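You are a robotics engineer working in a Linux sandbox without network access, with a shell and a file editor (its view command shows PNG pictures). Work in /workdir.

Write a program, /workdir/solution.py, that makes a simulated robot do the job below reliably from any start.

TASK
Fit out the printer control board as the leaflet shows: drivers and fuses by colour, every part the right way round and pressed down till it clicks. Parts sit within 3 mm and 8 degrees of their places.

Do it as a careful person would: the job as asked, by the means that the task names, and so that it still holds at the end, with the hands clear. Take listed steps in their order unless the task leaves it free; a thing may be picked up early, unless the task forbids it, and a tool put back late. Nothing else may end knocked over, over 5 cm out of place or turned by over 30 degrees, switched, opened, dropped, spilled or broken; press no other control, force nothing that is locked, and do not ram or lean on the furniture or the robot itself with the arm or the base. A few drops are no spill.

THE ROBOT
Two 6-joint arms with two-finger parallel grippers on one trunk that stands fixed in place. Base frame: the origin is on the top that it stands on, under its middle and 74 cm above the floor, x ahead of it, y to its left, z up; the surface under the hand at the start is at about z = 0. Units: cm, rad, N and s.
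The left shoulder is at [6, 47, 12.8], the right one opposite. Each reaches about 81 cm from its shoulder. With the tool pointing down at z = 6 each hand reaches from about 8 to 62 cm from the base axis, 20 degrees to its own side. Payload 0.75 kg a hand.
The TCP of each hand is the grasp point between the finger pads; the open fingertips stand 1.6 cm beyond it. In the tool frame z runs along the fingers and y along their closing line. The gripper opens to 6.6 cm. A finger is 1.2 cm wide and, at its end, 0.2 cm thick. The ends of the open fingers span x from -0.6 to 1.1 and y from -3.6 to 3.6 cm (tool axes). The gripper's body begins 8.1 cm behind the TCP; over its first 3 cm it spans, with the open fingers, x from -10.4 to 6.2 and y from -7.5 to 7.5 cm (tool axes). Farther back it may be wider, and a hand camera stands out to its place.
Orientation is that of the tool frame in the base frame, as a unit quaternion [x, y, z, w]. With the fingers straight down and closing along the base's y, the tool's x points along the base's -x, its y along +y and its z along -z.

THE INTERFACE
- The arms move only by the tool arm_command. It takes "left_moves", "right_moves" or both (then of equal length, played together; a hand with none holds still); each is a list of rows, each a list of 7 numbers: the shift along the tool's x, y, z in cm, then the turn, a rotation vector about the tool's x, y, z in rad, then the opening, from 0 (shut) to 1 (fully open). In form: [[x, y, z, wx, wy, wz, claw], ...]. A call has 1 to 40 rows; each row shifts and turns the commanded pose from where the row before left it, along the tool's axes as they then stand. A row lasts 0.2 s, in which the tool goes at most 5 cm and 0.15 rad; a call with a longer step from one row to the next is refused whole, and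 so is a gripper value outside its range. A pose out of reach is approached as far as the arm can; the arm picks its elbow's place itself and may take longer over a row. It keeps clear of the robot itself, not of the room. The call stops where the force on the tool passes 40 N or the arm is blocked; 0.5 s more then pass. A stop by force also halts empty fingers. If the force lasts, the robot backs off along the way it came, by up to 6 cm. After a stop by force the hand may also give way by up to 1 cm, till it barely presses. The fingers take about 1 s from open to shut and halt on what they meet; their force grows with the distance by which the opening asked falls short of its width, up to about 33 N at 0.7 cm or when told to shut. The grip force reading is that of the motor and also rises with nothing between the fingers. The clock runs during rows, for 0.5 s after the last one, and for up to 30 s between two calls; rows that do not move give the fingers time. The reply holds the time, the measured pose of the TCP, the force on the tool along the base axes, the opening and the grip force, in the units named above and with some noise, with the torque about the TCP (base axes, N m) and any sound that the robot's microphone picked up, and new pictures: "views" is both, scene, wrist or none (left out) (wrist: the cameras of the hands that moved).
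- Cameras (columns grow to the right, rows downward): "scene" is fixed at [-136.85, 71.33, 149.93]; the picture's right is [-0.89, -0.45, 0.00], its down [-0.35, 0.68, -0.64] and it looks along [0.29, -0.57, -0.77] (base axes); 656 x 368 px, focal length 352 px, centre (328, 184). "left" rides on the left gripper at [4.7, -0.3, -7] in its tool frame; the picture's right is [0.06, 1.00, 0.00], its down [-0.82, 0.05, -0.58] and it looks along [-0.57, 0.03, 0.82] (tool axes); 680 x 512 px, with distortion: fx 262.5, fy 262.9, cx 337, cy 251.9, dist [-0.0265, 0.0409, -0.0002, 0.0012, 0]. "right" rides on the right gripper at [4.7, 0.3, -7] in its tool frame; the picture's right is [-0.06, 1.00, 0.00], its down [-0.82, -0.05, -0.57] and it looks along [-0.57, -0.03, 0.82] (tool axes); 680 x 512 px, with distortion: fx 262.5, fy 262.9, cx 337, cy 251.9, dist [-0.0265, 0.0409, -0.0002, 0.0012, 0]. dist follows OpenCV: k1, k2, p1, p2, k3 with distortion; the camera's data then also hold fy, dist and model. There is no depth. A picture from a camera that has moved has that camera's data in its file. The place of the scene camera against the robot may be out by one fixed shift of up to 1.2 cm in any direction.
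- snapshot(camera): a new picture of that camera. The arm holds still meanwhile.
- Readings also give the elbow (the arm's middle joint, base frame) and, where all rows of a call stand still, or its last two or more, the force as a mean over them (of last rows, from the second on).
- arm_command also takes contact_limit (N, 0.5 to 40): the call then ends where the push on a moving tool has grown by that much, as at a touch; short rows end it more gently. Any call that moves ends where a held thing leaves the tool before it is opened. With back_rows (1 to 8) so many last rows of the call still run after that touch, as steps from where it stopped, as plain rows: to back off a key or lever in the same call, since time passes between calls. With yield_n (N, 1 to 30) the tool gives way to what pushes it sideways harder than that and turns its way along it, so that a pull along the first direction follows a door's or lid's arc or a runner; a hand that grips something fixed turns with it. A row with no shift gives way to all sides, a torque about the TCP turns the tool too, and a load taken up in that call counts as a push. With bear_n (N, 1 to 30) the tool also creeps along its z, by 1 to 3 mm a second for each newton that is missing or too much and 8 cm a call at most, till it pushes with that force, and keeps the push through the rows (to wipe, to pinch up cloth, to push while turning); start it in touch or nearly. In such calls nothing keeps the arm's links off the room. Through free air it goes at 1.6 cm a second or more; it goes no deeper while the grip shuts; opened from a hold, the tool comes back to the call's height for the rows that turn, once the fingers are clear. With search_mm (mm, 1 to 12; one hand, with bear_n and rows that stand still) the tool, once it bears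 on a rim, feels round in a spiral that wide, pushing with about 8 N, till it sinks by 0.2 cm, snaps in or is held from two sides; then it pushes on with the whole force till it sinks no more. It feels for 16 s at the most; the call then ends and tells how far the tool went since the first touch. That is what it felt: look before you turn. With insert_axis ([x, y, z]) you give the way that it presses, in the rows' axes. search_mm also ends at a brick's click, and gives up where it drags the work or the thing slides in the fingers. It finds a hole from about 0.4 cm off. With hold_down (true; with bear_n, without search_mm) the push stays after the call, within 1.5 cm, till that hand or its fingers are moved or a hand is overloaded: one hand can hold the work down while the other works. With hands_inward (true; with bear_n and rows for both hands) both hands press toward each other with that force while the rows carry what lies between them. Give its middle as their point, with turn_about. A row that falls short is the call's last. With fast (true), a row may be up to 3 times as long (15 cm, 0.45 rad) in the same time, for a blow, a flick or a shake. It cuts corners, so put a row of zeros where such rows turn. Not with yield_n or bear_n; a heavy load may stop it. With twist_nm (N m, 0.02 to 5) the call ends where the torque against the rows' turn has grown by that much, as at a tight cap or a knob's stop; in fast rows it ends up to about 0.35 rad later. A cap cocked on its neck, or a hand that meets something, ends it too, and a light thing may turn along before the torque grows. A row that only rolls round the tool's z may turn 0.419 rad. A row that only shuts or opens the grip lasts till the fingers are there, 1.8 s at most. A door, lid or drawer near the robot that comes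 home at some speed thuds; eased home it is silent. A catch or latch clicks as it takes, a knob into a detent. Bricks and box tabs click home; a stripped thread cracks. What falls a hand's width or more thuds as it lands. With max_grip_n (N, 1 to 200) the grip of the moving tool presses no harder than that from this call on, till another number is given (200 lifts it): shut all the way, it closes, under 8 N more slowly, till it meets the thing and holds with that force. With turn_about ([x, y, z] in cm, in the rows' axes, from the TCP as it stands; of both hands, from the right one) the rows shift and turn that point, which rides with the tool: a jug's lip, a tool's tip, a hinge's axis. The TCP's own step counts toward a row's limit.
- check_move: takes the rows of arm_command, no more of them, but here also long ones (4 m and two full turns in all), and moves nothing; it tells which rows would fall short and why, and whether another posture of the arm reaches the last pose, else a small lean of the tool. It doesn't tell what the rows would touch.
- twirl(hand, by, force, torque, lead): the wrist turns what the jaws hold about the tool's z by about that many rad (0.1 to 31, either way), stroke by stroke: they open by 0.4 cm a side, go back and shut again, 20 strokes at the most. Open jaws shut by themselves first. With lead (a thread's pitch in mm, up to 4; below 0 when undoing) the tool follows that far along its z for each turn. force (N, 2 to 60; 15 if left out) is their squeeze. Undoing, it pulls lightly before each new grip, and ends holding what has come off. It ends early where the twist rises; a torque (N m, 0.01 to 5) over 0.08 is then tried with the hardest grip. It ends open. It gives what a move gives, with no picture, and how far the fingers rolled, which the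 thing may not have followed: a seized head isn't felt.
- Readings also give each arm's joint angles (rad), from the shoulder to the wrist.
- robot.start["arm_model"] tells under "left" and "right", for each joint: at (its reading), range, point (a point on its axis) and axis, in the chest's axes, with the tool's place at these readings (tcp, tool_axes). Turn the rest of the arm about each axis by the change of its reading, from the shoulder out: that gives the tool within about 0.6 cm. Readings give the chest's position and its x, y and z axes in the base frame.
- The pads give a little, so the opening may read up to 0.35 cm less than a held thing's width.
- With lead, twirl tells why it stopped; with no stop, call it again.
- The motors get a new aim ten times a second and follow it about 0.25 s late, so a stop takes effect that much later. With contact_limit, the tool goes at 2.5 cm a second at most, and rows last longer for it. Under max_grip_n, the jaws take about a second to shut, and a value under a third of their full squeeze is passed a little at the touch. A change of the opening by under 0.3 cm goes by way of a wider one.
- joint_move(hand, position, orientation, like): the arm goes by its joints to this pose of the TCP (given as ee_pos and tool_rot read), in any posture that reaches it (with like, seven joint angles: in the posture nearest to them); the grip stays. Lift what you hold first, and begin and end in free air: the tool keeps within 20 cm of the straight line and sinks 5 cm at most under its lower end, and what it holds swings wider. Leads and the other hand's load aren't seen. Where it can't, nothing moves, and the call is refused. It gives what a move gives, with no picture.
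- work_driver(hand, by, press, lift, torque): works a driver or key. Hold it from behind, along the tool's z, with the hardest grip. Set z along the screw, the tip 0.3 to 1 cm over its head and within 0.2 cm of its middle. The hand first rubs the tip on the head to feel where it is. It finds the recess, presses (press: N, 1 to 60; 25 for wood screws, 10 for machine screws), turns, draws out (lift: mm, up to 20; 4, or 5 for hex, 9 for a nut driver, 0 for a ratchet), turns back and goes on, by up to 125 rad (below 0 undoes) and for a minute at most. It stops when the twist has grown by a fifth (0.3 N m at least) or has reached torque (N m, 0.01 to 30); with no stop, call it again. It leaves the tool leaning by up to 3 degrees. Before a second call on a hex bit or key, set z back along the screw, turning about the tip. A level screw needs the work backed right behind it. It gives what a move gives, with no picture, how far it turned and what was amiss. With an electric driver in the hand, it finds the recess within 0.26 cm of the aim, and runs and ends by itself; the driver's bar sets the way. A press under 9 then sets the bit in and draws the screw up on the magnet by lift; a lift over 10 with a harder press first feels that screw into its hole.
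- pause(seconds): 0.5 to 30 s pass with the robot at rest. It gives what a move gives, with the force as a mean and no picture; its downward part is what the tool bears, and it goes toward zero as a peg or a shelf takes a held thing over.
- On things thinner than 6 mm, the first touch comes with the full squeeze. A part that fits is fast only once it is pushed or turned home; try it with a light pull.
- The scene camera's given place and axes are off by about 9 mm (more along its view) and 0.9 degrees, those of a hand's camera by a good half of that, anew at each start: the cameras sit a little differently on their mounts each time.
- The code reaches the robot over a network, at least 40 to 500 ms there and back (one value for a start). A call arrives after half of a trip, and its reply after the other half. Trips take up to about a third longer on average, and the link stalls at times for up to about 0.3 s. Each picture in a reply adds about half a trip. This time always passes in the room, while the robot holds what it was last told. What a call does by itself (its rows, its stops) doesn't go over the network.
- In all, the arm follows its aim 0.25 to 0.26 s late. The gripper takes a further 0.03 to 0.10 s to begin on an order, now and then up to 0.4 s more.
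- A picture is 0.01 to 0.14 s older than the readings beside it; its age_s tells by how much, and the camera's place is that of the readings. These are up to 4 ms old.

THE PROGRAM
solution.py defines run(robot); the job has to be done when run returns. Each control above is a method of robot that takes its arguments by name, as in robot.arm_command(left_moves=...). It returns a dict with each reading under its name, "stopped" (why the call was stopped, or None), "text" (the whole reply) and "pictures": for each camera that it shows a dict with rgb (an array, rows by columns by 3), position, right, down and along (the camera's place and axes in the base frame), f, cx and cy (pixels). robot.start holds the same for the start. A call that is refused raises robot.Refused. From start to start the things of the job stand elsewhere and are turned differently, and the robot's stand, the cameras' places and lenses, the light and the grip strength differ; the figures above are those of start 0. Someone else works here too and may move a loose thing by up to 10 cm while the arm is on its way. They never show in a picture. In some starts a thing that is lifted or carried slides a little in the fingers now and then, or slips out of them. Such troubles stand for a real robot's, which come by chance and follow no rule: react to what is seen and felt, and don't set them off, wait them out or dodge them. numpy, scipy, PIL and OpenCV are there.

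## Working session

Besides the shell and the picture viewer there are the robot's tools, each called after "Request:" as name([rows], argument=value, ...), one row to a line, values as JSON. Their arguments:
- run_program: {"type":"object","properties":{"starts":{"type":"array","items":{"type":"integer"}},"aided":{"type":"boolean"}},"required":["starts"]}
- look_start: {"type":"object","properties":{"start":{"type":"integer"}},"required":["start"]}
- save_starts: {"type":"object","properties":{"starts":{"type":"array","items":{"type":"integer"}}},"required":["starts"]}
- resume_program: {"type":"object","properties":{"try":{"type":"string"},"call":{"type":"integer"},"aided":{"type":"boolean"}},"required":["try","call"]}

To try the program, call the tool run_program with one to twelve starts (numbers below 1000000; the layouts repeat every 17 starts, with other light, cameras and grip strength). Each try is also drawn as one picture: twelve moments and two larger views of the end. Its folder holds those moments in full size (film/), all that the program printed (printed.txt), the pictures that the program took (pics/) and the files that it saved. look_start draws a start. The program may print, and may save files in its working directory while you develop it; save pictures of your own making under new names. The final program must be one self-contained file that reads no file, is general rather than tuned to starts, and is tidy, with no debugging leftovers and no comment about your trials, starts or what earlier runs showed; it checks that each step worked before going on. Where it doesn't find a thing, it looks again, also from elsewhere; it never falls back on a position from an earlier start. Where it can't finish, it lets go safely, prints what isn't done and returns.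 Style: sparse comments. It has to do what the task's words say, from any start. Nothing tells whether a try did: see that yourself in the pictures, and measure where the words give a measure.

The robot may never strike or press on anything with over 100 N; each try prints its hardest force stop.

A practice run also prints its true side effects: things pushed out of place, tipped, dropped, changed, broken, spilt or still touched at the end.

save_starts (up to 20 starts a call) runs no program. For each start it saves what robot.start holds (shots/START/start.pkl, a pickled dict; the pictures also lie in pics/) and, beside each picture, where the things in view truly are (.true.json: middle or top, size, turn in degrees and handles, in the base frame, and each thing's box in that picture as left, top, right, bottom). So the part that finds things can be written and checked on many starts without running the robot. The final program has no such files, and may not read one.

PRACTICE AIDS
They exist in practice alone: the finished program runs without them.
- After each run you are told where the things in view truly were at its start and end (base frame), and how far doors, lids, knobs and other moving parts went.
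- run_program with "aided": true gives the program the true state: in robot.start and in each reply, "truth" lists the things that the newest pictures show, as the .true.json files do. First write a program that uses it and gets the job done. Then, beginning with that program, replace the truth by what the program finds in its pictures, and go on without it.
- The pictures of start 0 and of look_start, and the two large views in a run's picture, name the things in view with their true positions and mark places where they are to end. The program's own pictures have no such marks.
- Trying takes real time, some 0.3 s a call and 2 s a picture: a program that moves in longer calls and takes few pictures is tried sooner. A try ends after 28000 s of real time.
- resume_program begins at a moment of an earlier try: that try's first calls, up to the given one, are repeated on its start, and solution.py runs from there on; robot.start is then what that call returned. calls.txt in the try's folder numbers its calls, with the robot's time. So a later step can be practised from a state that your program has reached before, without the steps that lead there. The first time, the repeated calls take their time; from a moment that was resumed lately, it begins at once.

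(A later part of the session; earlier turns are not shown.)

```bash
cd /workdir; cat src/h_plan.py src/i_bench.py
```

```text
from g_scene import *

# ---------------------------------------------------------------- choosing a grasp


@functools.lru_cache
def grasps(kind):
    """Ways to hold a part, in families of one width and direction: (width, hands in the part's frame, costs)."""
    shape, families = kind.shape, []
    for axis in (0, 1):
        across, width = 1 - axis, float(shape.size[axis])
        outer = shape.boxes[shape.boxes[:, 1, axis] > shape.hi[axis] - 0.05]
        face = np.zeros((3600, 3))
        face[:, [across, 2]] = (np.indices((60, 60)).reshape(2, -1).T + 0.5) / 60
        face = (shape.lo + face * shape.size) * (1 - np.eye(3)[axis])
        inside = (outer[:, None, 0] < face) & (face < outer[:, None, 1])
        face = face[inside[..., [across, 2]].all(2).any(0)]
        for sign, tilt in itertools.product((1, -1), np.arange(-180, 180, 7.5) * DEG):
            closing = sign * np.eye(3)[axis]
            along = rot(tilt * closing) @ -Z
            R = np.c_[np.cross(closing, along), closing, along]
            x, _, z = (face @ R).T
            tips = np.array([(x.mean() + side, 0, z.min() + depth) for side in (0, -0.25, 0.25, -0.5, 0.5)
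                             for depth in (0.2, 0.27, 0.34, 0.42, 0.5, 0.6, 0.7, 0.8, 0.9, 1.05, 1.2, 1.5)])
            back, aside = tips[:, 2:] - z, x - tips[:, :1]
            touch = (back > 0) & (aside > -0.485 - 0.36 * back) & (aside < 0.485 + 0.2 * back)
            area = touch.sum(1) * shape.size[across] * shape.size[2] / 3600
            off_axis = abs(touch @ face[:, across]) / (touch.sum(1) + 1)
            costs = 1 / np.sqrt(np.minimum(area, 1.2) + 1e-3) + 1.5 * off_axis + 0.15 * back.max(1)
            costs += 2 * np.maximum(back.min(1) - 0.25, 0) + 0.3 * abs(tips[:, 0] - x.mean())
            order = [k for k in np.argsort(costs) if area[k] > 0.03]
            if order:
                families.append((width, np.array([frame(R @ tips[k], R) for k in order]), costs[order]))
    return families


def strain(arm, hand):
    """A cost for a slanted hand and for joints near their ends; infinite out of reach."""
    slant = np.arccos(max(-1, min(-hand[2, 2], 1))) / DEG
    joints = arm.reach(hand, 0.05) if slant < 62 else None
    if joints is None or arm.reach(raised(hand, 3), 0.02) is None:
        return np.inf
    return (slant / 42) ** 2 + 0.5 * np.exp(-abs(joints[:, None] - LIMITS) / 0.2).sum()


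def roomy(space, hands, width):
    """For some hands close to each other, whether there is room for them, shut on a part."""
    balls = hand_balls(width)
    if space.room(hands[0], balls) < -1.5:
        return np.zeros(len(hands), bool)
    tips = (balls[balls[:, 2] > -0.5, :3] @ hands[:, :3, :3].mT + hands[:, None, :3, 3]).reshape(-1, 3)
    near = space.distances(tips[:1])[:, 0] < 5
    return space.distances(tips, near).min(0, initial=1).reshape(len(hands), -1).min(1) > 0.06


def squeeze(space, hand, width):
    """A cost for how tight it is where the open hand comes straight down, and the opening that suits best."""
    options = [(np.inf, width)]
    for play in (0.55, 0.35, 0.2):
        balls, room = hand_balls(width + 2 * play), 0.4
        for height in (0, 0.5, 1.2, 2.4):
            room = min(room, space.room(raised(hand, height), balls, 0.4))
            if room < 0.03:
                break
        else:
            options.append((0.1 / (room + 0.05) + 0.12 / play, width + 2 * play))
            if room > 0.39:
                break
    return min(options)


NO_PLAN = SimpleNamespace(cost=np.inf)
COST = operator.attrgetter("cost")


def plan_moves(arms, kind, start, goals, space, failed=()):
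    """For each goal, the cheapest arm and grasp that take a part there; grasps like those that failed cost more."""
    usable, plans = [], []
    for (width, hands, costs), arm in itertools.product(grasps(kind), arms):
        if (first := strain(arm, start @ hands[0])) < np.inf:
            first += sum(np.exp(-norm(gap(hands[0], grasp)[3:]) / 0.5) for grasp in failed)
            fits = roomy(space, start @ hands, width)
            if fits.any():
                usable.append((arm, width, hands[fits], first + costs[fits], {}))
    for goal in goals:
        best = NO_PLAN
        seconds = [strain(arm, goal @ hands[0]) for arm, _, hands, *_ in usable]
        for second, (arm, width, hands, costs, taking) in sorted(zip(seconds, usable), key=lambda each: each[0] + each[1][3][0]):
            for k in np.flatnonzero(roomy(space, goal @ hands, width))[:16] if second + costs[0] + 0.9 < best.cost else ():
                if k not in taking and second + costs[k] + 0.9 < best.cost:
                    taking[k] = squeeze(space, start @ hands[k], width)
                if k in taking and (cost := second + costs[k] + taking[k][0]) + 0.45 < best.cost:
                    leaving, loose = squeeze(space, goal @ hands[k], width)
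                    best = min(best, SimpleNamespace(cost=cost + leaving, arm=arm, grasp=hands[k], width=width,
                                                     wide=taking[k][1], loose=loose, goal=goal), key=COST)
        plans.append(best)
    return plans


def stopovers(kind, spots):
    """Poses in which a part rests on the table, each with a cost for how easily it would tip."""
    for up in UPS[:6]:
        heights = kind.shape.vertices @ up
        slender = np.ptp(heights) / sorted(np.ptp(kind.shape.vertices[heights < heights.min() + 0.16], axis=0) + 0.01)[1]
        if slender < 3.5:
            for spot, yaw in itertools.product(spots, range(0, 360, 30)):
                R = lying((up + 0.05 * Z) / norm(up + 0.05 * Z), yaw * DEG)
                yield 0.3 * slender, frame(spot + np.ptp(heights) / 2 * Z - R @ kind.shape.middle, R)


def plan_stopover(arms, kind, start, seats, space, spots, failed):
    """The move to the pose on the table from which a part gets best to its seat."""
    costs, poses = zip(*stopovers(kind, spots))
    onward = np.min([list(map(COST, plan_moves(arms, kind, seat, poses, space))) for seat in seats], 0)
    plans = plan_moves(arms, kind, start, poses, space, failed)
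    best = np.argmin([0.5 * plan.cost + cost + min(later, 30) for plan, cost, later in zip(plans, costs, onward)])
    return plans[best], onward[best]


# ---------------------------------------------------------------- a way off the board for a part that is stuck in it

def over_pcb(points):
    return (abs(points[..., :2]) < PLATE.boxes[1, 1, :2] + 0.1).all(-1)


def way_off(outline, fingers, space):
    """The cost and the steps of the way that slides points of a part and of the fingers off the PCB."""
    pivot, step = outline.mean(0) * (1, 1, 0), 0.125
    cells = np.dstack(np.meshgrid(np.arange(-14, 14, step), np.arange(-10, 10, step), 0, indexing="ij")) + pivot % step
    points, yaws = np.vstack([outline, fingers]) - pivot, np.arange(-5, 6) * 15 * DEG
    rooms = {z: space.distances(cells.reshape(-1, 3) + z * Z).min(0).reshape(cells.shape[:2]) for z in set(points[:, 2].round(2))}
    tolls, free = [], []
    for turned in (points @ rot(-yaw * Z) for yaw in yaws):
        room = np.min([np.roll(rooms[z], -np.rint(point[:2] / step).astype(int), (0, 1))
                       for point, z in zip(turned, points[:, 2].round(2))], 0)
        tolls.append(step * (1 + (0.25 / np.maximum(room + 0.05, 0.02)) ** 2))
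        free.append(~np.any([over_pcb(cells + point) for point in turned[:len(outline)]], 0))
    (columns, rows), tolls = cells.shape[:2], np.ravel(tolls)
    lengths = {1: 1, rows: 1, rows - 1: 1.4, rows + 1: 1.4, rows * columns: 2}
    graph = diags([(tolls[k:] + tolls[:-k]) / 2 * length for k, length in lengths.items()], list(lengths), format="csr")
    costs, onward, _ = dijkstra(graph, False, np.flatnonzero(free), True, min_only=True)
    nodes = [len(yaws) // 2 * rows * columns + norm(cells - pivot, axis=2).argmin()]
    while onward[nodes[-1]] >= 0:
        nodes.append(onward[nodes[-1]])
    return costs[nodes[0]], [frame(cells[i, j], rot(yaws[k] * Z)) @ frame(-pivot)
                             for k, i, j in zip(*np.unravel_index(nodes, np.shape(free)))]


def plan_slide(arms, kind, start, board, space, fittings, failed):
    """The arm, the upright grasp on a part's top and the hand's way that bring the part off the board."""
    shape, best = kind.shape, NO_PLAN
    top = shape.boxes[shape.boxes[:, 1, 2] > shape.hi[2] - 0.45]
    lo, hi = top[:, 0].min(0), top[:, 1].max(0)
    corners = carry(inv(board) @ start, ring(*shape.middle[:2], *shape.size[:2], 0)) * (1, 1, 0) + (PCB + 0.05) * Z
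    outline = np.linspace(corners, np.roll(corners, 1, 0), 6, endpoint=False).reshape(-1, 3)
    lowest = max(lo[2], PCB - start[2, 3]) + 0.1
    for axis, height in itertools.product((0, 1), np.unique(np.minimum(lowest + np.array([0, 0.25, 0.65]), hi[2] - 0.3))):
        width, closing = float(hi[axis] - lo[axis]), np.eye(3)[axis]
        hands = [frame((*(lo + hi)[:2] / 2, height), np.c_[np.cross(Z, sign * closing), sign * closing, -Z]) for sign in (1, -1)]
        if squeeze(space, start @ hands[0], width)[0] == np.inf:
            continue
        fingers = carry(inv(board) @ start @ hands[0], hand_balls(width)[:, :3])
        toll, steps = way_off(outline, fingers[fingers[:, 2] < 3], fittings)
        for arm, hand in itertools.product(arms, hands):
            way = [board @ step @ inv(board) @ start @ hand for step in steps]
            sideways = sum(abs((b - a)[:3, 3] @ a[:3, 0]) for a, b in zip(way, way[1:])) / (0.125 * len(way))
            taking, wide = squeeze(space, way[0], width)
            cost = 0.15 * toll + taking + 2 * sideways + 0.6 / (hi[2] - height) + max(strain(arm, each) for each in way)
            cost += sum(norm(gap(hand, grasp)) < 0.2 for grasp in failed) * 1.5
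            best = min(best, SimpleNamespace(cost=cost, arm=arm, grasp=hand, width=width, wide=wide, loose=wide, way=way), key=COST)
    return best
from h_plan import *

# ---------------------------------------------------------------- what is known of the bench, and looking at it

TABLE = (np.eye(4), (-50, -99, -5), (99, 99, 0), "mat")
ROBOT = [(np.eye(4), (-9, -5.5, 0), (5.5, 5.5, 40), "mat")] + [
    (frame((0, y, 0)), (-8, -half, 0), (front, half, top), "black") for y in (-47, 47)
    for front, half, top in ((13, 8, 18), (16.5, 10.5, 2))]
LOOKOUTS = {"left": [(37, 28), (37, 17), (37, 6), (17, 6), (17, 17), (19, 26)],
            "right": [(37, -42), (37, -31), (37, -20), (37, -9), (16, -9), (14, -20), (16, -29), (24, -41)]}
# Close looks: how the hand leans, and where the top of the part is in the hand's frame.
STANCES = [(-15, (0.5, 0, 2.2)), (0, (-1.5, 0, 2.4)), (0, (0.5, 0, 4.5)), (18, (-0.5, 0, 3)), (-30, (0.5, 0, 4)),
           (35, (0, 0, 4))]


class Trouble(Exception):
    """A step that did not work."""


class Part:
    def __init__(self, name, kind, seat):
        self.name, self.kind, self.seat = name, kind, seat
        self.pose = self.held = None
        self.fitted = self.clicked = self.cleared = False
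        self.score, self.grip, self.failed, self.leads, self.trouble = np.inf, 0, [], [], "not reached"

    @property
    def middle(self):
        return carry(self.pose, self.kind.shape.middle)

    def box(self):
        margin = 0.15 * (self.held is not None)
        return self.pose, self.kind.shape.lo - margin, self.kind.shape.hi + margin, self.kind.colour


def parts_in_order():
    """The leaflet's steps."""
    def plugged(name):
        return Part(name, KINDS[name], frame((*SOCKETS[name].middle[:2], PCB)))

    drivers = [plugged(f"{colour} driver") for colour in DRIVER_X]
    sinks = [Part(f"heat sink of the {each.name}", KINDS["heat sink"], raised(each.seat, 0.76)) for each in drivers]
    others = ["radio", *(f"{colour} fuse" for colour in FUSE_X), "wide plug", "narrow plug", "relay", "stick", "card"]
    return [*drivers, *sinks, *map(plugged, others)]


class Bench:
    def __init__(self, robot):
        self.arms = [Arm(robot, side) for side in ("left", "right")]
        self.board, self.parts = Board(self.arms), parts_in_order()
        self.holders, self.leaflets, self.clutter, self.lookouts = {}, [], [], []
        self.working = None

    def boxes(self, *without):
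        boxes = [TABLE, *ROBOT, *self.leaflets, *self.clutter]
        if self.board.place is not None:
            boxes += [box for shape in (PLATE, *FITTINGS) if shape not in without for box in shape.placed(self.board.pose)]
        boxes += [box for number, pose in self.holders.items() if number not in without for box in HOLDERS[number].placed(pose)]
        return boxes + [part.box() for part in self.parts if part.pose is not None and part not in without]

    def space(self, *without):
        return Space(self.boxes(*without))

    def free_spots(self, part):
        """Places on the mat near the board with much room round them."""
        room = cv2.distanceTransform((~footprint(self.boxes(part)[1:], 0)).astype(np.uint8), cv2.DIST_L2, 5) * CELL
        worth, spots = np.minimum(room, 4) - 0.06 * norm((GRID - (30, 0)) * (1, 2), axis=2), []
        for _ in range(3):
            spots.append(np.r_[GRID.reshape(-1, 2)[worth.argmax()], 0])
            worth[norm(GRID - spots[-1][:2], axis=2) < 10] = -9
        return spots

    @staticmethod
    def parked(arm):
        return arm.reach(frame((27, 36 * arm.sign, 20), facing(-60 * arm.sign * DEG)))

    def go(self, arm, joints, opening=None, then=(), views="none"):
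        """Moves an arm through free air, the other one out of the way."""
        if joints is None:
            raise Trouble("out of reach")
        if self.working not in (None, arm):
            self.go(self.working, self.parked(self.working), OPEN)
        self.working, opening = arm, arm.opening if opening is None else opening
        space = self.space(*(part for part in self.parts if part.held is not None))
        if stopped := arm.follow([*route(arm, joints, space, opening), *then], opening, views):
            raise Trouble(stopped)

    def look(self, arm, joints):
        self.go(arm, joints, OPEN, views="wrist")
        return arm.view()

    def get_bearings(self):
        """Looks over the whole bench with both hands, and calibrates the arms on the board."""
        views, near = [], []
        for arm in self.arms:
            arm.jump(self.parked(arm))
        for arm in self.arms:
            own = [self.look(arm, arm.reach(frame((x, y, 15.5), facing(-90 * arm.sign * DEG)))) for x, y in LOOKOUTS[arm.side]]
            arm.learn_camera(own)
            views += own
            own = [view for view in own if abs(view.camera[1, 3]) < 26]
            self.board.locate(own)
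            for yaw, lean, roll in np.array([(-90, -25, 0), (-10, 0, 15), (-160, -10, -15)]) * DEG:
                R = facing(yaw * arm.sign, lean) @ rot(roll * arm.sign * X)
                joints = arm.reach(frame(self.board.pose[:3, 3] + (0, 3 * arm.sign, 2) - R @ (2.5, 0, 8), R))
                if joints is not None:
                    own.append(self.look(arm, joints))
                    views.append(own[-1])
            near += own
        fitting = self.board.measure(near)
        say("board", self.board.place * (1, 1, 57.3), fitting)  # DEV
        note("calib", place=self.board.place, arms={a.side: dict(errors=a.errors, gain=a.gain, blur=a.blur, mount=a.mount) for a in self.arms})  # DEV
        if fitting < 3:
            raise Trouble("the board was not found")
        self.lookouts = [(view.arm, view.joints) for view in views]
        return views

    def candidates(self, views, kinds, allowed=True):
        """What might be a part of some kinds in some pictures, the likeliest first."""
        trays = [HOLDERS[number].placed(pose)[0] for number, pose in self.holders.items()]
        chart = Chart(views, 1 + 1.3 * footprint(PLATE.placed(self.board.pose), 0) + 0.6 * footprint(trays, 0))
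        allowed = allowed & ~footprint(ROBOT + self.leaflets, 0.5) & (abs(GRID - (28, -6)) < (29, 43)).all(2)
        known, space, found = self.boxes(), self.space(), []
        for kind in kinds:
            for point in chart.spots(kind.colour, known, allowed)[:12]:
                if best := best_views(views, point, 3):
                    found.append(recognise(best, kind, point, space, False, self.slots(kind, point)))
                    found[-1].spot = point
        return sorted(found, key=lambda each: -each.score)

    def take_stock(self, views):
        """Finds the holders, the leaflet, the loose parts and what else lies about."""
        loose = [part for part in self.parts if not part.fitted]
        for part in loose:
            part.pose = None
        chart = Chart(views, 0.6)
        self.holders, self.leaflets, self.clutter = self.holders | chart.holders(), chart.leaflets(), []
        found = self.candidates(views, dict.fromkeys(part.kind for part in loose))

        def taken(point):
            return any(part.pose is not None and norm((part.middle - point)[:2]) < 1.6 for part in loose)

        for part in loose:
            if part.kind.name == "card" and 0 in self.holders:
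                part.pose = self.holders[0] @ SLOTS["card"][0]
        for each in found:
            part = next((part for part in loose if part.kind is each.kind and part.pose is None), None)
            if part and each.fit > 0.2 and not taken(each.middle):
                part.pose, part.score = each.pose, each.score
        for part in loose:
            part.leads = [each for each in found if each.kind is part.kind and not taken(each.middle) and not taken(each.spot)]
        self.clutter = chart.clutter(self.boxes()[1:])
        note("stock", views=[v.index for v in views], boxes=self.boxes())  # DEV

    def slots(self, kind, point):
        """The poses near a point in which a part would stand in the holder or in the board."""
        poses = [self.board.pose @ part.seat for part in self.parts if part.kind is kind and not part.fitted]
        poses += [self.holders[0] @ slot for slot in SLOTS.get(kind.name.split()[-1], ()) if 0 in self.holders]
        return [T for T in poses if norm((T[:3, 3] - point)[:2]) < 2]

    def viewpoint(self, part, point, views):
        """An arm and its joints for a close, free look at a part from another side than before."""
        top = np.r_[point[:2], max(carry(part.pose, part.kind.shape.corners)[:, 2].max(), 1.2)]
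        others, space, options = self.space(part), self.space(), []
        sides = [(view.camera[:2, 3] - point[:2]) / (view.camera[2, 3] - point[2]) for view in views]
        for arm, yaw, (rank, (lean, spot)) in itertools.product(self.arms, range(0, 360, 20), enumerate(STANCES)):
            R = facing(yaw * DEG, lean * DEG)
            hand = frame(top - R @ spot, R)
            joints = arm.reach(hand, 0.05)
            if joints is not None and all(view.arm is arm for view in views):
                eye = arm.camera(joints)[:3, 3]
                alike = sum(np.exp(-(norm((eye - point)[:2] / (eye - point)[2] - side) / 0.55) ** 2) for side in sides)
                travel = 0.15 * abs(joints - arm.joints).max() + 0.5 * (arm is not self.working) - 0.05 * arm.sign * point[1]
                options.append((0.15 * rank + 4 * alike + travel, arm, joints, hand, eye))
        best = (np.inf, None, None)
        for cost, arm, joints, hand, eye in sorted(options, key=lambda option: option[0]):
            if cost < best[0] and space.room(hand, hand_balls(OPEN)) > 0.9:
                hidden = others.cast(eye, ring(*point[:2], 1.6, 1.6, (point[2] + top[2]) / 2) - eye)[1] < 0.97
                best = min(best, (cost + 3 * hidden.mean(), arm, joints), key=lambda option: option[0])
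        return best[1:]

    def place_holders(self, views, point):
        """Corrects the poses of the holders near a point by their slots."""
        for number, pose in self.holders.items():
            if Space(HOLDERS[number].placed(pose)).distances(point[None]).min() < 3:
                space, T = self.space(number), pose
                prior = inv(doubt_about(pose[:3, 3], pose, np.eye(3), (0.4, 0.4, 0.02), (0.001, 0.001, 0.04)))
                for resolution in (4, 10):
                    slots = [slot for slot in map(Shape, zip(HOLDERS[number].solids[1:]))]
                    pairs = [(Crop(view, carry(T, slot.middle), 3, resolution, space), slot)
                             for slot in slots for view in best_views(views, carry(T, slot.middle), 2)]
                    T = refine(pairs, T, prior, pose, slack=0.05)[0]
                say("holder", number, gap(T, pose)[[0, 1, 5]] * (10, 10, 57), quiet=True)  # DEV
                self.holders[number] = on_table(*T[:2, 3], heading(T))

    def examine(self, part):
        """Takes close looks at where a part is thought to be; gives what they show, or None."""
        kind, point, views = part.kind, part.middle, []
        while len(views) < 4:
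            views.append(self.look(*self.viewpoint(part, point, views)))
            if len(views) == 2:
                self.place_holders(views, point)
            if len(views) > 1:
                hints = self.slots(kind, point)
                found = recognise(views, kind, point, self.space(part), True, [part.pose, *hints])
                report("exam", part, found, views, point=point, boxes=self.boxes(part), hints=[part.pose, *hints])  # DEV
                if found.fit < 0.1 * len(views) - 0.3:
                    return None
                if found.fit > kind.sure and found.lead > 0.15:
                    break
        if found.fit < 0.4 * kind.sure:
            return None
        part.pose = found.pose
        self.clutter = [box for box in self.clutter if Space([box]).distances(found.middle[None]).min() > 0.3]
        return found

    def follow_leads(self, part, leads):
        """Examines some candidates for a part and keeps the best."""
        best = None
        for lead in leads:
            if best is None or lead.score > 0.6 * first:
                part.pose = lead.pose if lead.fit > 0.2 else frame(lead.spot * (1, 1, 0) + 0.6 * Z)
                found = self.examine(part)
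                if found and (best is None or found.score > best.score):
                    best, first = found, max(lead.score, 1)
        part.pose = best and best.pose
        return best

    def find(self, part):
        """Makes sure of a part's pose: where it was, else near by, else anywhere."""
        last = None if part.pose is None else part.middle
        leads, part.leads = part.leads, []
        if last is not None:
            rivals = [lead for lead in leads if lead.score > 0.6 * part.score][:1]
            if self.follow_leads(part, [SimpleNamespace(pose=part.pose, score=0, fit=1), *rivals]):
                return
            nearest = sorted(self.lookouts, key=lambda at: norm(carry(at[0].hand(at[1]), 15 * Z - 2 * X) - last))[:4]
            views = [self.look(*at) for at in sorted(nearest, key=lambda at: at[0] is not self.working)]
            allowed = (norm(GRID - last[:2], axis=2) < 15) & ~footprint(self.clutter, 0)
            leads = [lead for lead in self.candidates(views, [part.kind], allowed) if lead.fit > 0]
        if self.follow_leads(part, leads[:4]):
            return
        self.take_stock([self.look(*at) for at in self.lookouts])
        raise Trouble("not found")

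    def board_in(self, view):
        """The board's pose as one picture shows it."""
        pose, pairs = self.board.pose, []
        for owner, shape in self.board.features.items():
            point = carry(pose, shape.middle)
            if norm(point - view.camera[:3, 3]) < 22 and view.window(carry(inv(view.camera) @ pose, shape.corners), 0):
                pairs.append((Crop(view, point, norm(shape.size) / 2 + 0.8, 40, self.space(owner)), shape))
        doubt = doubt_about(view.arm.hand(view.joints)[:3, 3], pose, np.eye(3), 0.15, 0.006)
        return refine(pairs, refine(pairs, pose, inv(doubt), rounds=4, soften=1.5)[0], inv(doubt), pose, slack=0.025)[0]

    def track(self, part, view, pivot, axes, shifts, turns):
        """Fits a part in one picture, near where it is thought to be."""
        patches = [Patch(view, part.kind, part.middle, 40, self.space(part))]
        doubt = doubt_about(pivot, part.pose, axes, shifts, turns)
        return adjust(patches, part.kind, adjust(patches, part.kind, part.pose, doubt, soften=1.5).pose, doubt, part.pose)
```

```bash
cd /workdir; cat src/j_job.py; cat dev/hooks.py dev/rep.py dev/replay.py dev/build.py dev/ed.py
```

```text
from i_bench import *

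# ---------------------------------------------------------------- the job

PECKS = np.array([(0, 0, 0), (0, 0, 0), (0.22, 0, 0), (-0.22, 0, 0), (0, 0.22, 0), (0, -0.22, 0)])


class Fitter(Bench):
    def come_down(self, arm, hand, opening=None, views="wrist"):
        """Brings a hand to a pose, the last of the way straight from above."""
        above = raised(hand, 1)
        self.go(arm, arm.reach(above, -0.02), opening, arm.line(hand, above, 0.5), views)

    def rise(self, arm, height, views="none"):
        if stopped := arm.follow(arm.line(raised(arm.hand(), height), stride=1), views=views):
            raise Trouble(stopped)

    def let_go(self, part, opening):
        arm = self.working
        if part.held is not None and arm.width > part.grip - 0.15:
            part.pose = arm.hand() @ part.held
        part.held, arm.load = None, np.zeros((0, 3))
        arm.relax(opening)

    def check_hold(self, part):
        part.pose = self.working.hand() @ part.held
        if abs(self.working.width - part.grip) > min(0.25, 0.6 * part.grip):
            raise Trouble("it slipped out")

    def take_hold(self, part, plan):
        arm = plan.arm
        part.failed.append(plan.grasp)
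        self.come_down(arm, raised(part.pose @ plan.grasp, 2), max(plan.wide, 2.8))
        view = arm.view()
        found = self.track(part, view, part.middle, np.eye(3), (0.15, 0.15, 0.04), (0.005, 0.005, 0.03))
        report("pre", part, found, [view], boxes=self.boxes(part))  # DEV
        if found.fit < 0.3 * part.kind.sure or norm(found.middle - part.middle) > 0.6:
            raise Trouble("it has moved")
        part.pose = found.pose
        if plan.wide < 2.5:
            arm.send([], plan.wide)
        miss = arm.settle(part.pose @ plan.grasp, 0.07)
        if miss > 0.35:
            raise Trouble("the fingers met something")
        arm.relax(0)
        report("grip", part, miss=miss, width=arm.width - plan.width, off=gap(arm.hand(), part.pose @ plan.grasp)[:3] * 10)  # DEV
        if abs(arm.width + 0.09 - plan.width) > min(0.16, 0.4 * plan.width):
            arm.relax(min(arm.width + 0.6, OPEN))
            raise Trouble("the grip was wrong")
        ideal = inv(plan.grasp)
        part.held = nudge(ideal, gap(inv(arm.hand()) @ part.pose, ideal) * (1, 0, 1, 0, 1, 0))
        part.grip, arm.load = arm.width, carry(part.held, part.kind.shape.corners)

    def look_at_held(self, part, view):
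        """Corrects how a part sits in the fingers."""
        self.check_hold(part)
        hand = view.arm.hand()
        found = self.track(part, view, hand[:3, 3], hand[:3, :3], (0.06, 0.04, 0.05), (0.01, 0.03, 0.01))
        report("held", part, found, [view], boxes=self.boxes(part))  # DEV
        part.pose, part.held = found.pose, inv(hand) @ found.pose

    def pick(self, part, plan):
        self.take_hold(part, plan)
        self.rise(plan.arm, 2.5, "wrist")
        self.look_at_held(part, plan.arm.view())

    def put_down(self, part, goal, opening):
        arm = self.working
        self.come_down(arm, raised(goal, 0.6) @ inv(part.held), views="none")
        self.check_hold(part)
        arm.follow(arm.line(raised(goal, -0.1) @ inv(part.held), stride=0.3))
        self.let_go(part, opening)
        self.rise(arm, 3)
        part.failed.clear()

    def press(self, arm, point):
        """Presses down, harder and harder, till something clicks."""
        for force in (8, 16, 23, 29):
            if arm.clicked or arm.push(arm.joints, point, -force * Z, np.outer((6, -6, 0), SHAKE)):
                break
            say("press", force, arm.hand()[2, 3], arm.force, arm.clicked, quiet=True)  # DEV
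        arm.relax()

    def insert(self, part, plan):
        arm, depth = plan.arm, part.kind.depth
        seat, goal = inv(self.board.pose) @ plan.goal, plan.goal
        for peck in PECKS:
            self.come_down(arm, raised(goal, depth + 0.6) @ inv(part.held))
            view, arm.clicked = arm.view(), False
            self.look_at_held(part, view)
            goal = self.board_in(view) @ seat
            report("hover", part, goal=goal, board=gap(goal, plan.goal)[:3] * 10)  # DEV

            def miss(height):
                return gap(raised(goal @ frame(peck), height), arm.hand() @ part.held)[[0, 1, 2, 5]]

            for _ in range(3):
                arm.guide(part.pose[:3, 3], np.minimum(miss(depth + 0.25), (1, 1, 0, 1)), (16, -13, 10, -7, 4, 0))
                report("poise", part, miss=miss(depth + 0.25) * (10, 10, 10, 57))  # DEV
                if norm(miss(0)[:2]) < 0.06:
                    break
            arm.guide(part.pose[:3, 3], miss(max(depth - 0.7, -0.1)), (-5, 5, -5, 5, -5, 4, 0))
            report("down", part, miss=miss(0) * (10, 10, 10, 57))  # DEV
            if -miss(0)[2] < max(depth - 0.3, 0.3):
                self.press(arm, goal[:3, 3])
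                report("pressed", part, miss=miss(0) * (10, 10, 10, 57), click=arm.clicked)  # DEV
                if arm.clicked or -miss(0)[2] < 0.15:
                    return
            arm.relax()
            self.rise(arm, depth + 0.6)
        raise Trouble("it did not go in")

    def press_home(self, part):
        """Presses on a part that stands in its seat, with the shut fingers; tells whether it clicked."""
        top, space = part.pose @ frame(part.kind.shape.hi[2] * Z), self.space(part)
        hands = [top @ frame(R=facing(yaw * DEG, lean * DEG)) for yaw in range(45, 360, 90) for lean in (0, -15, 15)]
        cost, arm, hand = min(((strain(arm, hand), arm, hand) for arm in self.arms for hand in hands
                               if space.room(hand, hand_balls(0)) > 0.1), key=lambda option: option[0], default=(np.inf, 0, 0))
        if cost == np.inf:
            raise Trouble("no room to press")
        self.come_down(arm, raised(hand, 0.6), 0, "none")
        arm.clicked = False
        for height in (0.3, -0.15):
            arm.guide(hand[:3, 3], gap(raised(hand, height), arm.hand())[[0, 1, 2, 5]], (-8, 6, -4, 0))
        self.press(arm, hand[:3, 3])
        report("home", part, click=arm.clicked, off=gap(arm.hand(), hand)[:3] * 10)  # DEV
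        self.rise(arm, 2)
        return arm.clicked

    def stuck(self, part):
        foot = carry(inv(self.board.pose) @ part.pose, part.kind.shape.vertices[part.kind.shape.vertices[:, 2] < 0.01])
        return part.pose[2, 2] > 0.985 and foot[:, 2].max() < PCB - 0.35 and over_pcb(foot).any()

    def slide_off(self, part):
        """Works a part whose legs are caught under the PCB to its edge, and puts it on the table."""
        board, kind = self.board.pose, part.kind
        part.pose = frame(part.pose[:3, 3], rot(heading(part.pose) * Z))
        fittings = Space([(inv(board) @ T, lo, hi, colour) for T, lo, hi, colour in self.boxes(part, PLATE)[1:]
                          if norm(carry(T, np.add(lo, hi) / 2) - part.middle) < 14])
        plan = plan_slide(self.arms, kind, part.pose, board, self.space(part), fittings, part.failed)
        if plan.cost == np.inf:
            raise Trouble("no grasp")
        report("slide", part, plan=plan, steps=len(plan.way))  # DEV
        self.take_hold(part, plan)
        arm, force, passed = plan.arm, 5, 0
        way = [frame(arm.hand()[:3, 3] - plan.way[0][:3, 3]) @ hand for hand in plan.way]
        way += [frame((way[-1] - way[max(len(way) - 5, 0)])[:3, 3] * k / 3) @ way[-1] for k in range(1, 8)]
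        for _ in range(90):
            hand = arm.hand()
            passed += np.argmin([norm(gap(each, hand) * (1, 1, 0, 0, 0, 0.5)) for each in way[passed:]])
            self.check_hold(part)
            if passed >= len(plan.way) or not over_pcb(carry(inv(board) @ part.pose, kind.shape.vertices)).any():
                break
            ahead = (way[passed + 4] - hand)[:3, 3] * (1, 1, 0)
            pull = min(force, 25) * ahead / max(norm(ahead), 0.3)
            stopped = arm.push(arm.reach(way[passed + 1], -1), hand[:3, 3], pull, np.outer((0, 1, -1, 1, -1, 0), 0.14 * np.eye(6)[5]))
            moved = norm(gap(arm.hand(), hand) * (1, 1, 0, 0, 0, 1))
            say("drag", passed, force, moved, gap(arm.hand(), way[passed])[[0, 1, 2, 5]], arm.width, quiet=True)  # DEV
            force = max(force + 2 * int(moved < 0.15) - 2 * int(moved > 0.4), 3)
            if stopped or force > 35:
                raise Trouble("it is stuck")
        arm.relax()
        low = arm.hand()[2, 3]
        self.rise(arm, 1)
        if arm.hand()[2, 3] < low + 0.5:
            raise Trouble("it is stuck")
        self.rise(arm, 2)
        self.set_aside(part)

    def set_aside(self, part):
        """Puts a held part on the table, tilted as it is."""
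        arm, space, options = self.working, self.space(part), []
        self.check_hold(part)
        for spot, yaw in itertools.product(self.free_spots(part), np.arange(-180, 180, 30) * DEG):
            R = rot(yaw * Z) @ part.pose[:3, :3]
            goal = frame(spot - (part.kind.shape.vertices @ R[2]).min() * Z, R)
            hand = goal @ inv(part.held)
            options.append((strain(arm, hand) + 0.1 * abs(yaw) + squeeze(space, raised(hand, 0.2), arm.width)[0], goal))
        self.put_down(part, min(options, key=lambda option: option[0])[1], arm.width + 1.2)

    def off_seat(self, part, board):
        """How far a part is from its seat: sideways, upward, and turned."""
        seat = board @ part.seat
        shift = part.middle - carry(seat, part.kind.shape.middle)
        return np.array([norm(shift[:2]), abs(shift[2]), part.kind.turn_between(part.pose, seat)])

    def confirm(self, part, view):
        """Counts a part as fitted if a picture shows it in its seat."""
        board = self.board_in(view)
        found = self.track(part, view, part.middle, np.eye(3), 0.15, 0.05)
        report("check", part, found, [view], boxes=self.boxes(part), seat=board @ part.seat)  # DEV
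        part.pose = found.pose
        if found.fit > 0 and (self.off_seat(part, board) < (0.3, 0.25, 8 * DEG)).all():
            self.accept(part)

    def accept(self, part):
        part.fitted, part.pose = True, self.board.pose @ part.seat
        if self.board.features.pop(SOCKETS.get(part.name), None):
            self.board.features[part] = part.kind.shape.moved(part.seat)
        else:
            self.board.features.pop(next(each for each in self.parts if part.name.endswith(each.name)), None)
        report("done", part)  # DEV

    def advance(self, part):
        """Does the next thing that brings a part nearer to being fitted."""
        self.find(part)
        if (self.off_seat(part, self.board.pose) < (0.3, 0.6 * part.kind.depth + 0.1, 10 * DEG)).all():
            if part.clicked or self.press_home(part):
                return self.accept(part)
        if self.stuck(part):
            return self.slide_off(part)
        seats, space = [self.board.pose @ part.seat @ turn for turn in part.kind.turns], self.space(part)
        plan = min(plan_moves(self.arms, part.kind, part.pose, seats, space, part.failed), key=COST)
        if plan.cost > 9:
            first, onward = plan_stopover(self.arms, part.kind, part.pose, seats, space, self.free_spots(part), part.failed)
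            if first.cost < np.inf and (plan.cost == np.inf or max(first.cost, onward) < plan.cost - 1):
                report("stage", part, plan=first, onward=onward)  # DEV
                self.pick(part, first)
                return self.put_down(part, first.goal, first.loose)
        if plan.cost == np.inf:
            raise Trouble("no grasp")
        report("plan", part, plan=plan)  # DEV
        self.pick(part, plan)
        self.insert(part, plan)
        self.let_go(part, plan.loose)
        self.rise(plan.arm, 2.5, "wrist")
        part.clicked, part.pose = plan.arm.clicked, plan.goal
        if part.clicked:
            self.confirm(part, plan.arm.view())

    def recover(self, part):
        """Gets the hand empty and clear after a step has failed."""
        arm = self.working
        with contextlib.suppress(Trouble):
            if part.held is not None and not self.stuck(part):
                self.set_aside(part)
        if part.held is not None:
            part.pose = arm.hand() @ part.held
            self.let_go(part, min(part.grip + 0.6, OPEN))
            part.pose = raised(part.pose, min(2 - part.middle[2], 0))
        with contextlib.suppress(Trouble):
            self.rise(arm, 2.5)

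    def persist(self, part, step, done):
        for _ in range(9):
            try:
                if done():
                    return
                step(part)
            except Trouble as trouble:
                say("TROUBLE", part.name, trouble)  # DEV
                part.trouble = trouble
                self.recover(part)

    def clear_away(self, part):
        self.find(part)
        if self.stuck(part):
            self.slide_off(part)
        else:
            part.cleared = True

    def work(self):
        self.take_stock(self.get_bearings())
        report("stock", self.parts)  # DEV
        for part in self.parts:
            self.persist(part, self.clear_away, lambda: part.cleared or part.pose is not None and (
                abs(carry(inv(self.board.pose), part.middle)[:2]) > (11.5, 7.7)).any())
        for part in self.parts:
            if wanted(part):  # DEV
              self.persist(part, self.advance, lambda: part.fitted)


def run(robot):
    fitter = Fitter(robot)
    try:
        fitter.work()
        fitter.go(fitter.working, fitter.parked(fitter.working), OPEN)
    except Trouble as trouble:
        print("Stopped:", trouble)
    for part in fitter.parts:
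        if not part.fitted:
            print(f"Not fitted: the {part.name} ({part.trouble})")
import pickle, time, traceback
np.set_printoptions(precision=2, suppress=True, linewidth=200)
LOG = []


def note(tag, **data):
    LOG[-1].setdefault("notes", []).append((tag, data))
    return len(LOG) - 1


def pack(reply):
    e = dict(reply)
    e["pictures"] = {k: dict(v, rgb=cv2.imencode('.jpg', np.asarray(v['rgb'])[..., ::-1], [1, 95, cv2.IMWRITE_JPEG_SAMPLING_FACTOR, cv2.IMWRITE_JPEG_SAMPLING_FACTOR_444])[1]) for k, v in reply.get("pictures", {}).items()}
    return e


class Recorder:
    def __init__(self, robot):
        self.robot, self.start, self.Refused = robot, robot.start, robot.Refused
        LOG.append(dict(pack(robot.start), call="start", args={}))

    def __getattr__(self, name):
        def call(**args):
            t = time.time()
            reply = getattr(self.robot, name)(**args)
            LOG.append(dict(pack(reply), call=name, args=args, real=time.time() - t))
            return reply
        return call


def recorded(job):
    def run(robot):
        t, c = time.time(), time.process_time()
        try:
            job(Recorder(robot))
        except Exception:
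            print(traceback.format_exc()[-900:])
        finally:
            pickle.dump(LOG, open("log.pkl", "wb"))
            print("calls", len(LOG), "pics", sum(len(e["pictures"]) for e in LOG), "real %.0f cpu %.0f" % (time.time() - t, time.process_time() - c))
    return run
cv2.setNumThreads(1)
np.set_printoptions(precision=1, suppress=True, linewidth=200)
NAMES={'motor driver':'driver','wide terminal plug':'wide plug','narrow terminal plug':'narrow plug','radio module':'radio','memory stick':'stick','memory card':'card'}
def kind_of(name):
    for a,b in NAMES.items(): name=name.replace(a,b)
    return KINDS.get(name)
OUT=open('out.txt','w')
def fmt(x): return '%.2f'%x if isinstance(x,(float,np.floating)) else '['+' '.join('%.1f'%v for v in x)+']' if isinstance(x,np.ndarray) and x.ndim==1 else str(x)
def say(*a,quiet=False):
    s='%d '%(len(LOG)-1)+' '.join(map(fmt,a)); print(s,file=OUT,flush=True)
    if not quiet: print(s)
def true_of(kind,p):
    for e in LOG[::-1][:12]:
        if e.get('truth'):
            return min([t for t in e['truth'] if kind_of(t['name']) is kind],key=lambda t:norm(t['centre']-p),default=None)
def report(tag,part,found=None,views=(),**k):
    if tag=='stock':
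        return say('stock',*['%s %s %.1f;'%(p.kind.name,None if p.pose is None else fmt(p.middle),p.score) for p in part],quiet=True)
    s=[]; plan=k.pop('plan',None)
    if plan: s+=[plan.arm.side,plan.cost,'tip',plan.grasp[:3,3]*10,'dir',plan.grasp[:3,2],'w',plan.width,plan.wide]; k['grasp']=plan.grasp
    if found:
        t=true_of(part.kind,found.middle); s+=['fit',found.fit,'d',(found.middle-part.middle)*10,'%.0f'%(part.kind.turn_between(found.pose,part.pose)/DEG)]
        if hasattr(found,'lead'): s+=['lead',found.lead,'at',found.middle,'t%.0f'%(np.arccos(found.pose[2,2].clip(-1,1))/DEG)]
        if t: s+=['err',(found.middle-t['centre'])*10,'T%d'%t['tilt'],'y%.0f'%((heading(found.pose)/DEG-t['yaw']+180)%360-180)]
    note(tag,name=part.name,kind=part.kind.name,pose=part.pose,held=part.held,found=found and found.pose,fit=found and found.fit,views=[v.index for v in views],**k)
    say(tag,part.name.replace('heat sink of the','sink'),*s,*[x for a,b in k.items() if a not in('boxes','hints','point','goal','seat','grasp') for x in(a,b)],quiet=True)
def wanted(part): return not WANT or any(w in part.name for w in WANT)
WANT=[]
run=recorded(run)
from calib import *
from d_arm import *
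class Fake:
    def __init__(s,start): s.start=start
def dec(e): return dict(e,pictures={k:dict(p,rgb=img(e,k)) for k,p in e['pictures'].items()})
def arm_views(L,side,tags=('survey',)):
    es=[dec(e) for e in L if e['side']==side and e['tag'] in tags]
    a=Arm(Fake(es[0]),side); vs=[]
    for e in es: a.read(e); v=a.view(); v.e=e; vs.append(v)
    a.learn_camera(vs); return a,vs
def notes(e,tag): return [d for t,d in e.get('notes',[]) if t==tag]
class Run:
    def __init__(s,f):
        s.L=L=load(f); s.arms={k:Arm(Fake(L[0]),k) for k in('left','right')}
        c=[d for e in L for d in notes(e,'calib')][-1]; s.place=c['place']; s.B=on_table(*s.place)
        for k,a in s.arms.items(): a.__dict__.update(c['arms'][k])
    def view(s,i):
        e=dec(s.L[i]); a=s.arms[[k for k in e['pictures'] if k!='scene'][0]]; a.read(e); v=a.view(); v.cam=a.camera(v.joints); v.e=e; v.i=i; return v
    def tagged(s,tag): return [(i,d) for i,e in enumerate(s.L) for d in notes(e,tag)]
def crop(v,p,r=48,size=190,gam=.75):
    x,y=v.project(carry(inv(v.cam),np.array(p,float))).astype(int)
    return cv2.resize(np.clip(255*(v.patch(v.rgb,x-r,y-r,x+r,y+r)/215)**gam,0,255).astype(np.uint8),(size,size),interpolation=cv2.INTER_CUBIC)
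def fitpic(v,shape,T,r=55,scale=2,gain=1.3,more=()):
    x,y=v.project(carry(T,shape.middle)); x=np.clip(x,r,680-r); y=np.clip(y,r,512-r)
    im=np.clip(v.patch(v.rgb,int(x-r),int(y-r),int(x+r),int(y+r))*gain,0,255).astype(np.uint8); im=cv2.resize(im,None,fx=scale,fy=scale,interpolation=cv2.INTER_CUBIC)
    win=(int(x-r),int(y-r),int(x-r)+2*r,int(y-r)+2*r); im=im[:2*r*scale,:2*r*scale]
    for s,t in [(shape,T),*more]:
        g=s.group[s.draw(v,t,win,scale)][:im.shape[0],:im.shape[1]]; e=(g!=np.roll(g,1,0))|(g!=np.roll(g,1,1)); im[e]=(im[e]*.4+np.array([255,0,255])*.6).astype(np.uint8)
    return im
NAMES={'motor driver':'driver','wide terminal plug':'wide plug','narrow terminal plug':'narrow plug','radio module':'radio','memory stick':'stick','memory card':'card'}
def kind_of(name):
    for a,b in NAMES.items(): name=name.replace(a,b)
    return KINDS.get(name)
def survey(n):
    L=load(glob.glob('/workdir/data/00[56]_start%d.pkl'%n)[0]); c=load('/workdir/data/survey_calib.pkl')[n]; vs=[]; arms=[]
    for side in('left','right'):
        es=[dec(e) for e in L if e['side']==side and e['tag']=='survey']; a=Arm(Fake(es[0]),side); a.__dict__.update(c['arms'][side]); arms.append(a)
        for e in es: a.read(e); v=a.view(); v.cam=v.camera; vs.append(v)
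    return arms,vs,c['place'],load('/workdir/data/layouts.pkl')[n%17]
import sys,glob,re
mods=sorted(glob.glob('/workdir/src/[a-z]_*.py'))
names=[m.split('/')[-1][:-3] for m in mods]
out=[]
for f in mods+sys.argv[1:]:
    s=open(f).read()
    s=re.sub(r'^from (%s|hooks) import \*\n+'%'|'.join(names),'',s,flags=re.M)
    if len(sys.argv)==1: s=re.sub(r'^.*# DEV\n','',s,flags=re.M)
    out.append(s.rstrip('\n'))
open('/workdir/solution.py','w').write('\n\n\n'.join(out)+'\n')
compile(open('/workdir/solution.py').read(),'s','exec')
import re
def sub(f,a,b,n=1):
    s=open(f).read(); assert a in s,(f,a); open(f,'w').write(s.replace(a,b) if n==0 else s.replace(a,b,n))
```

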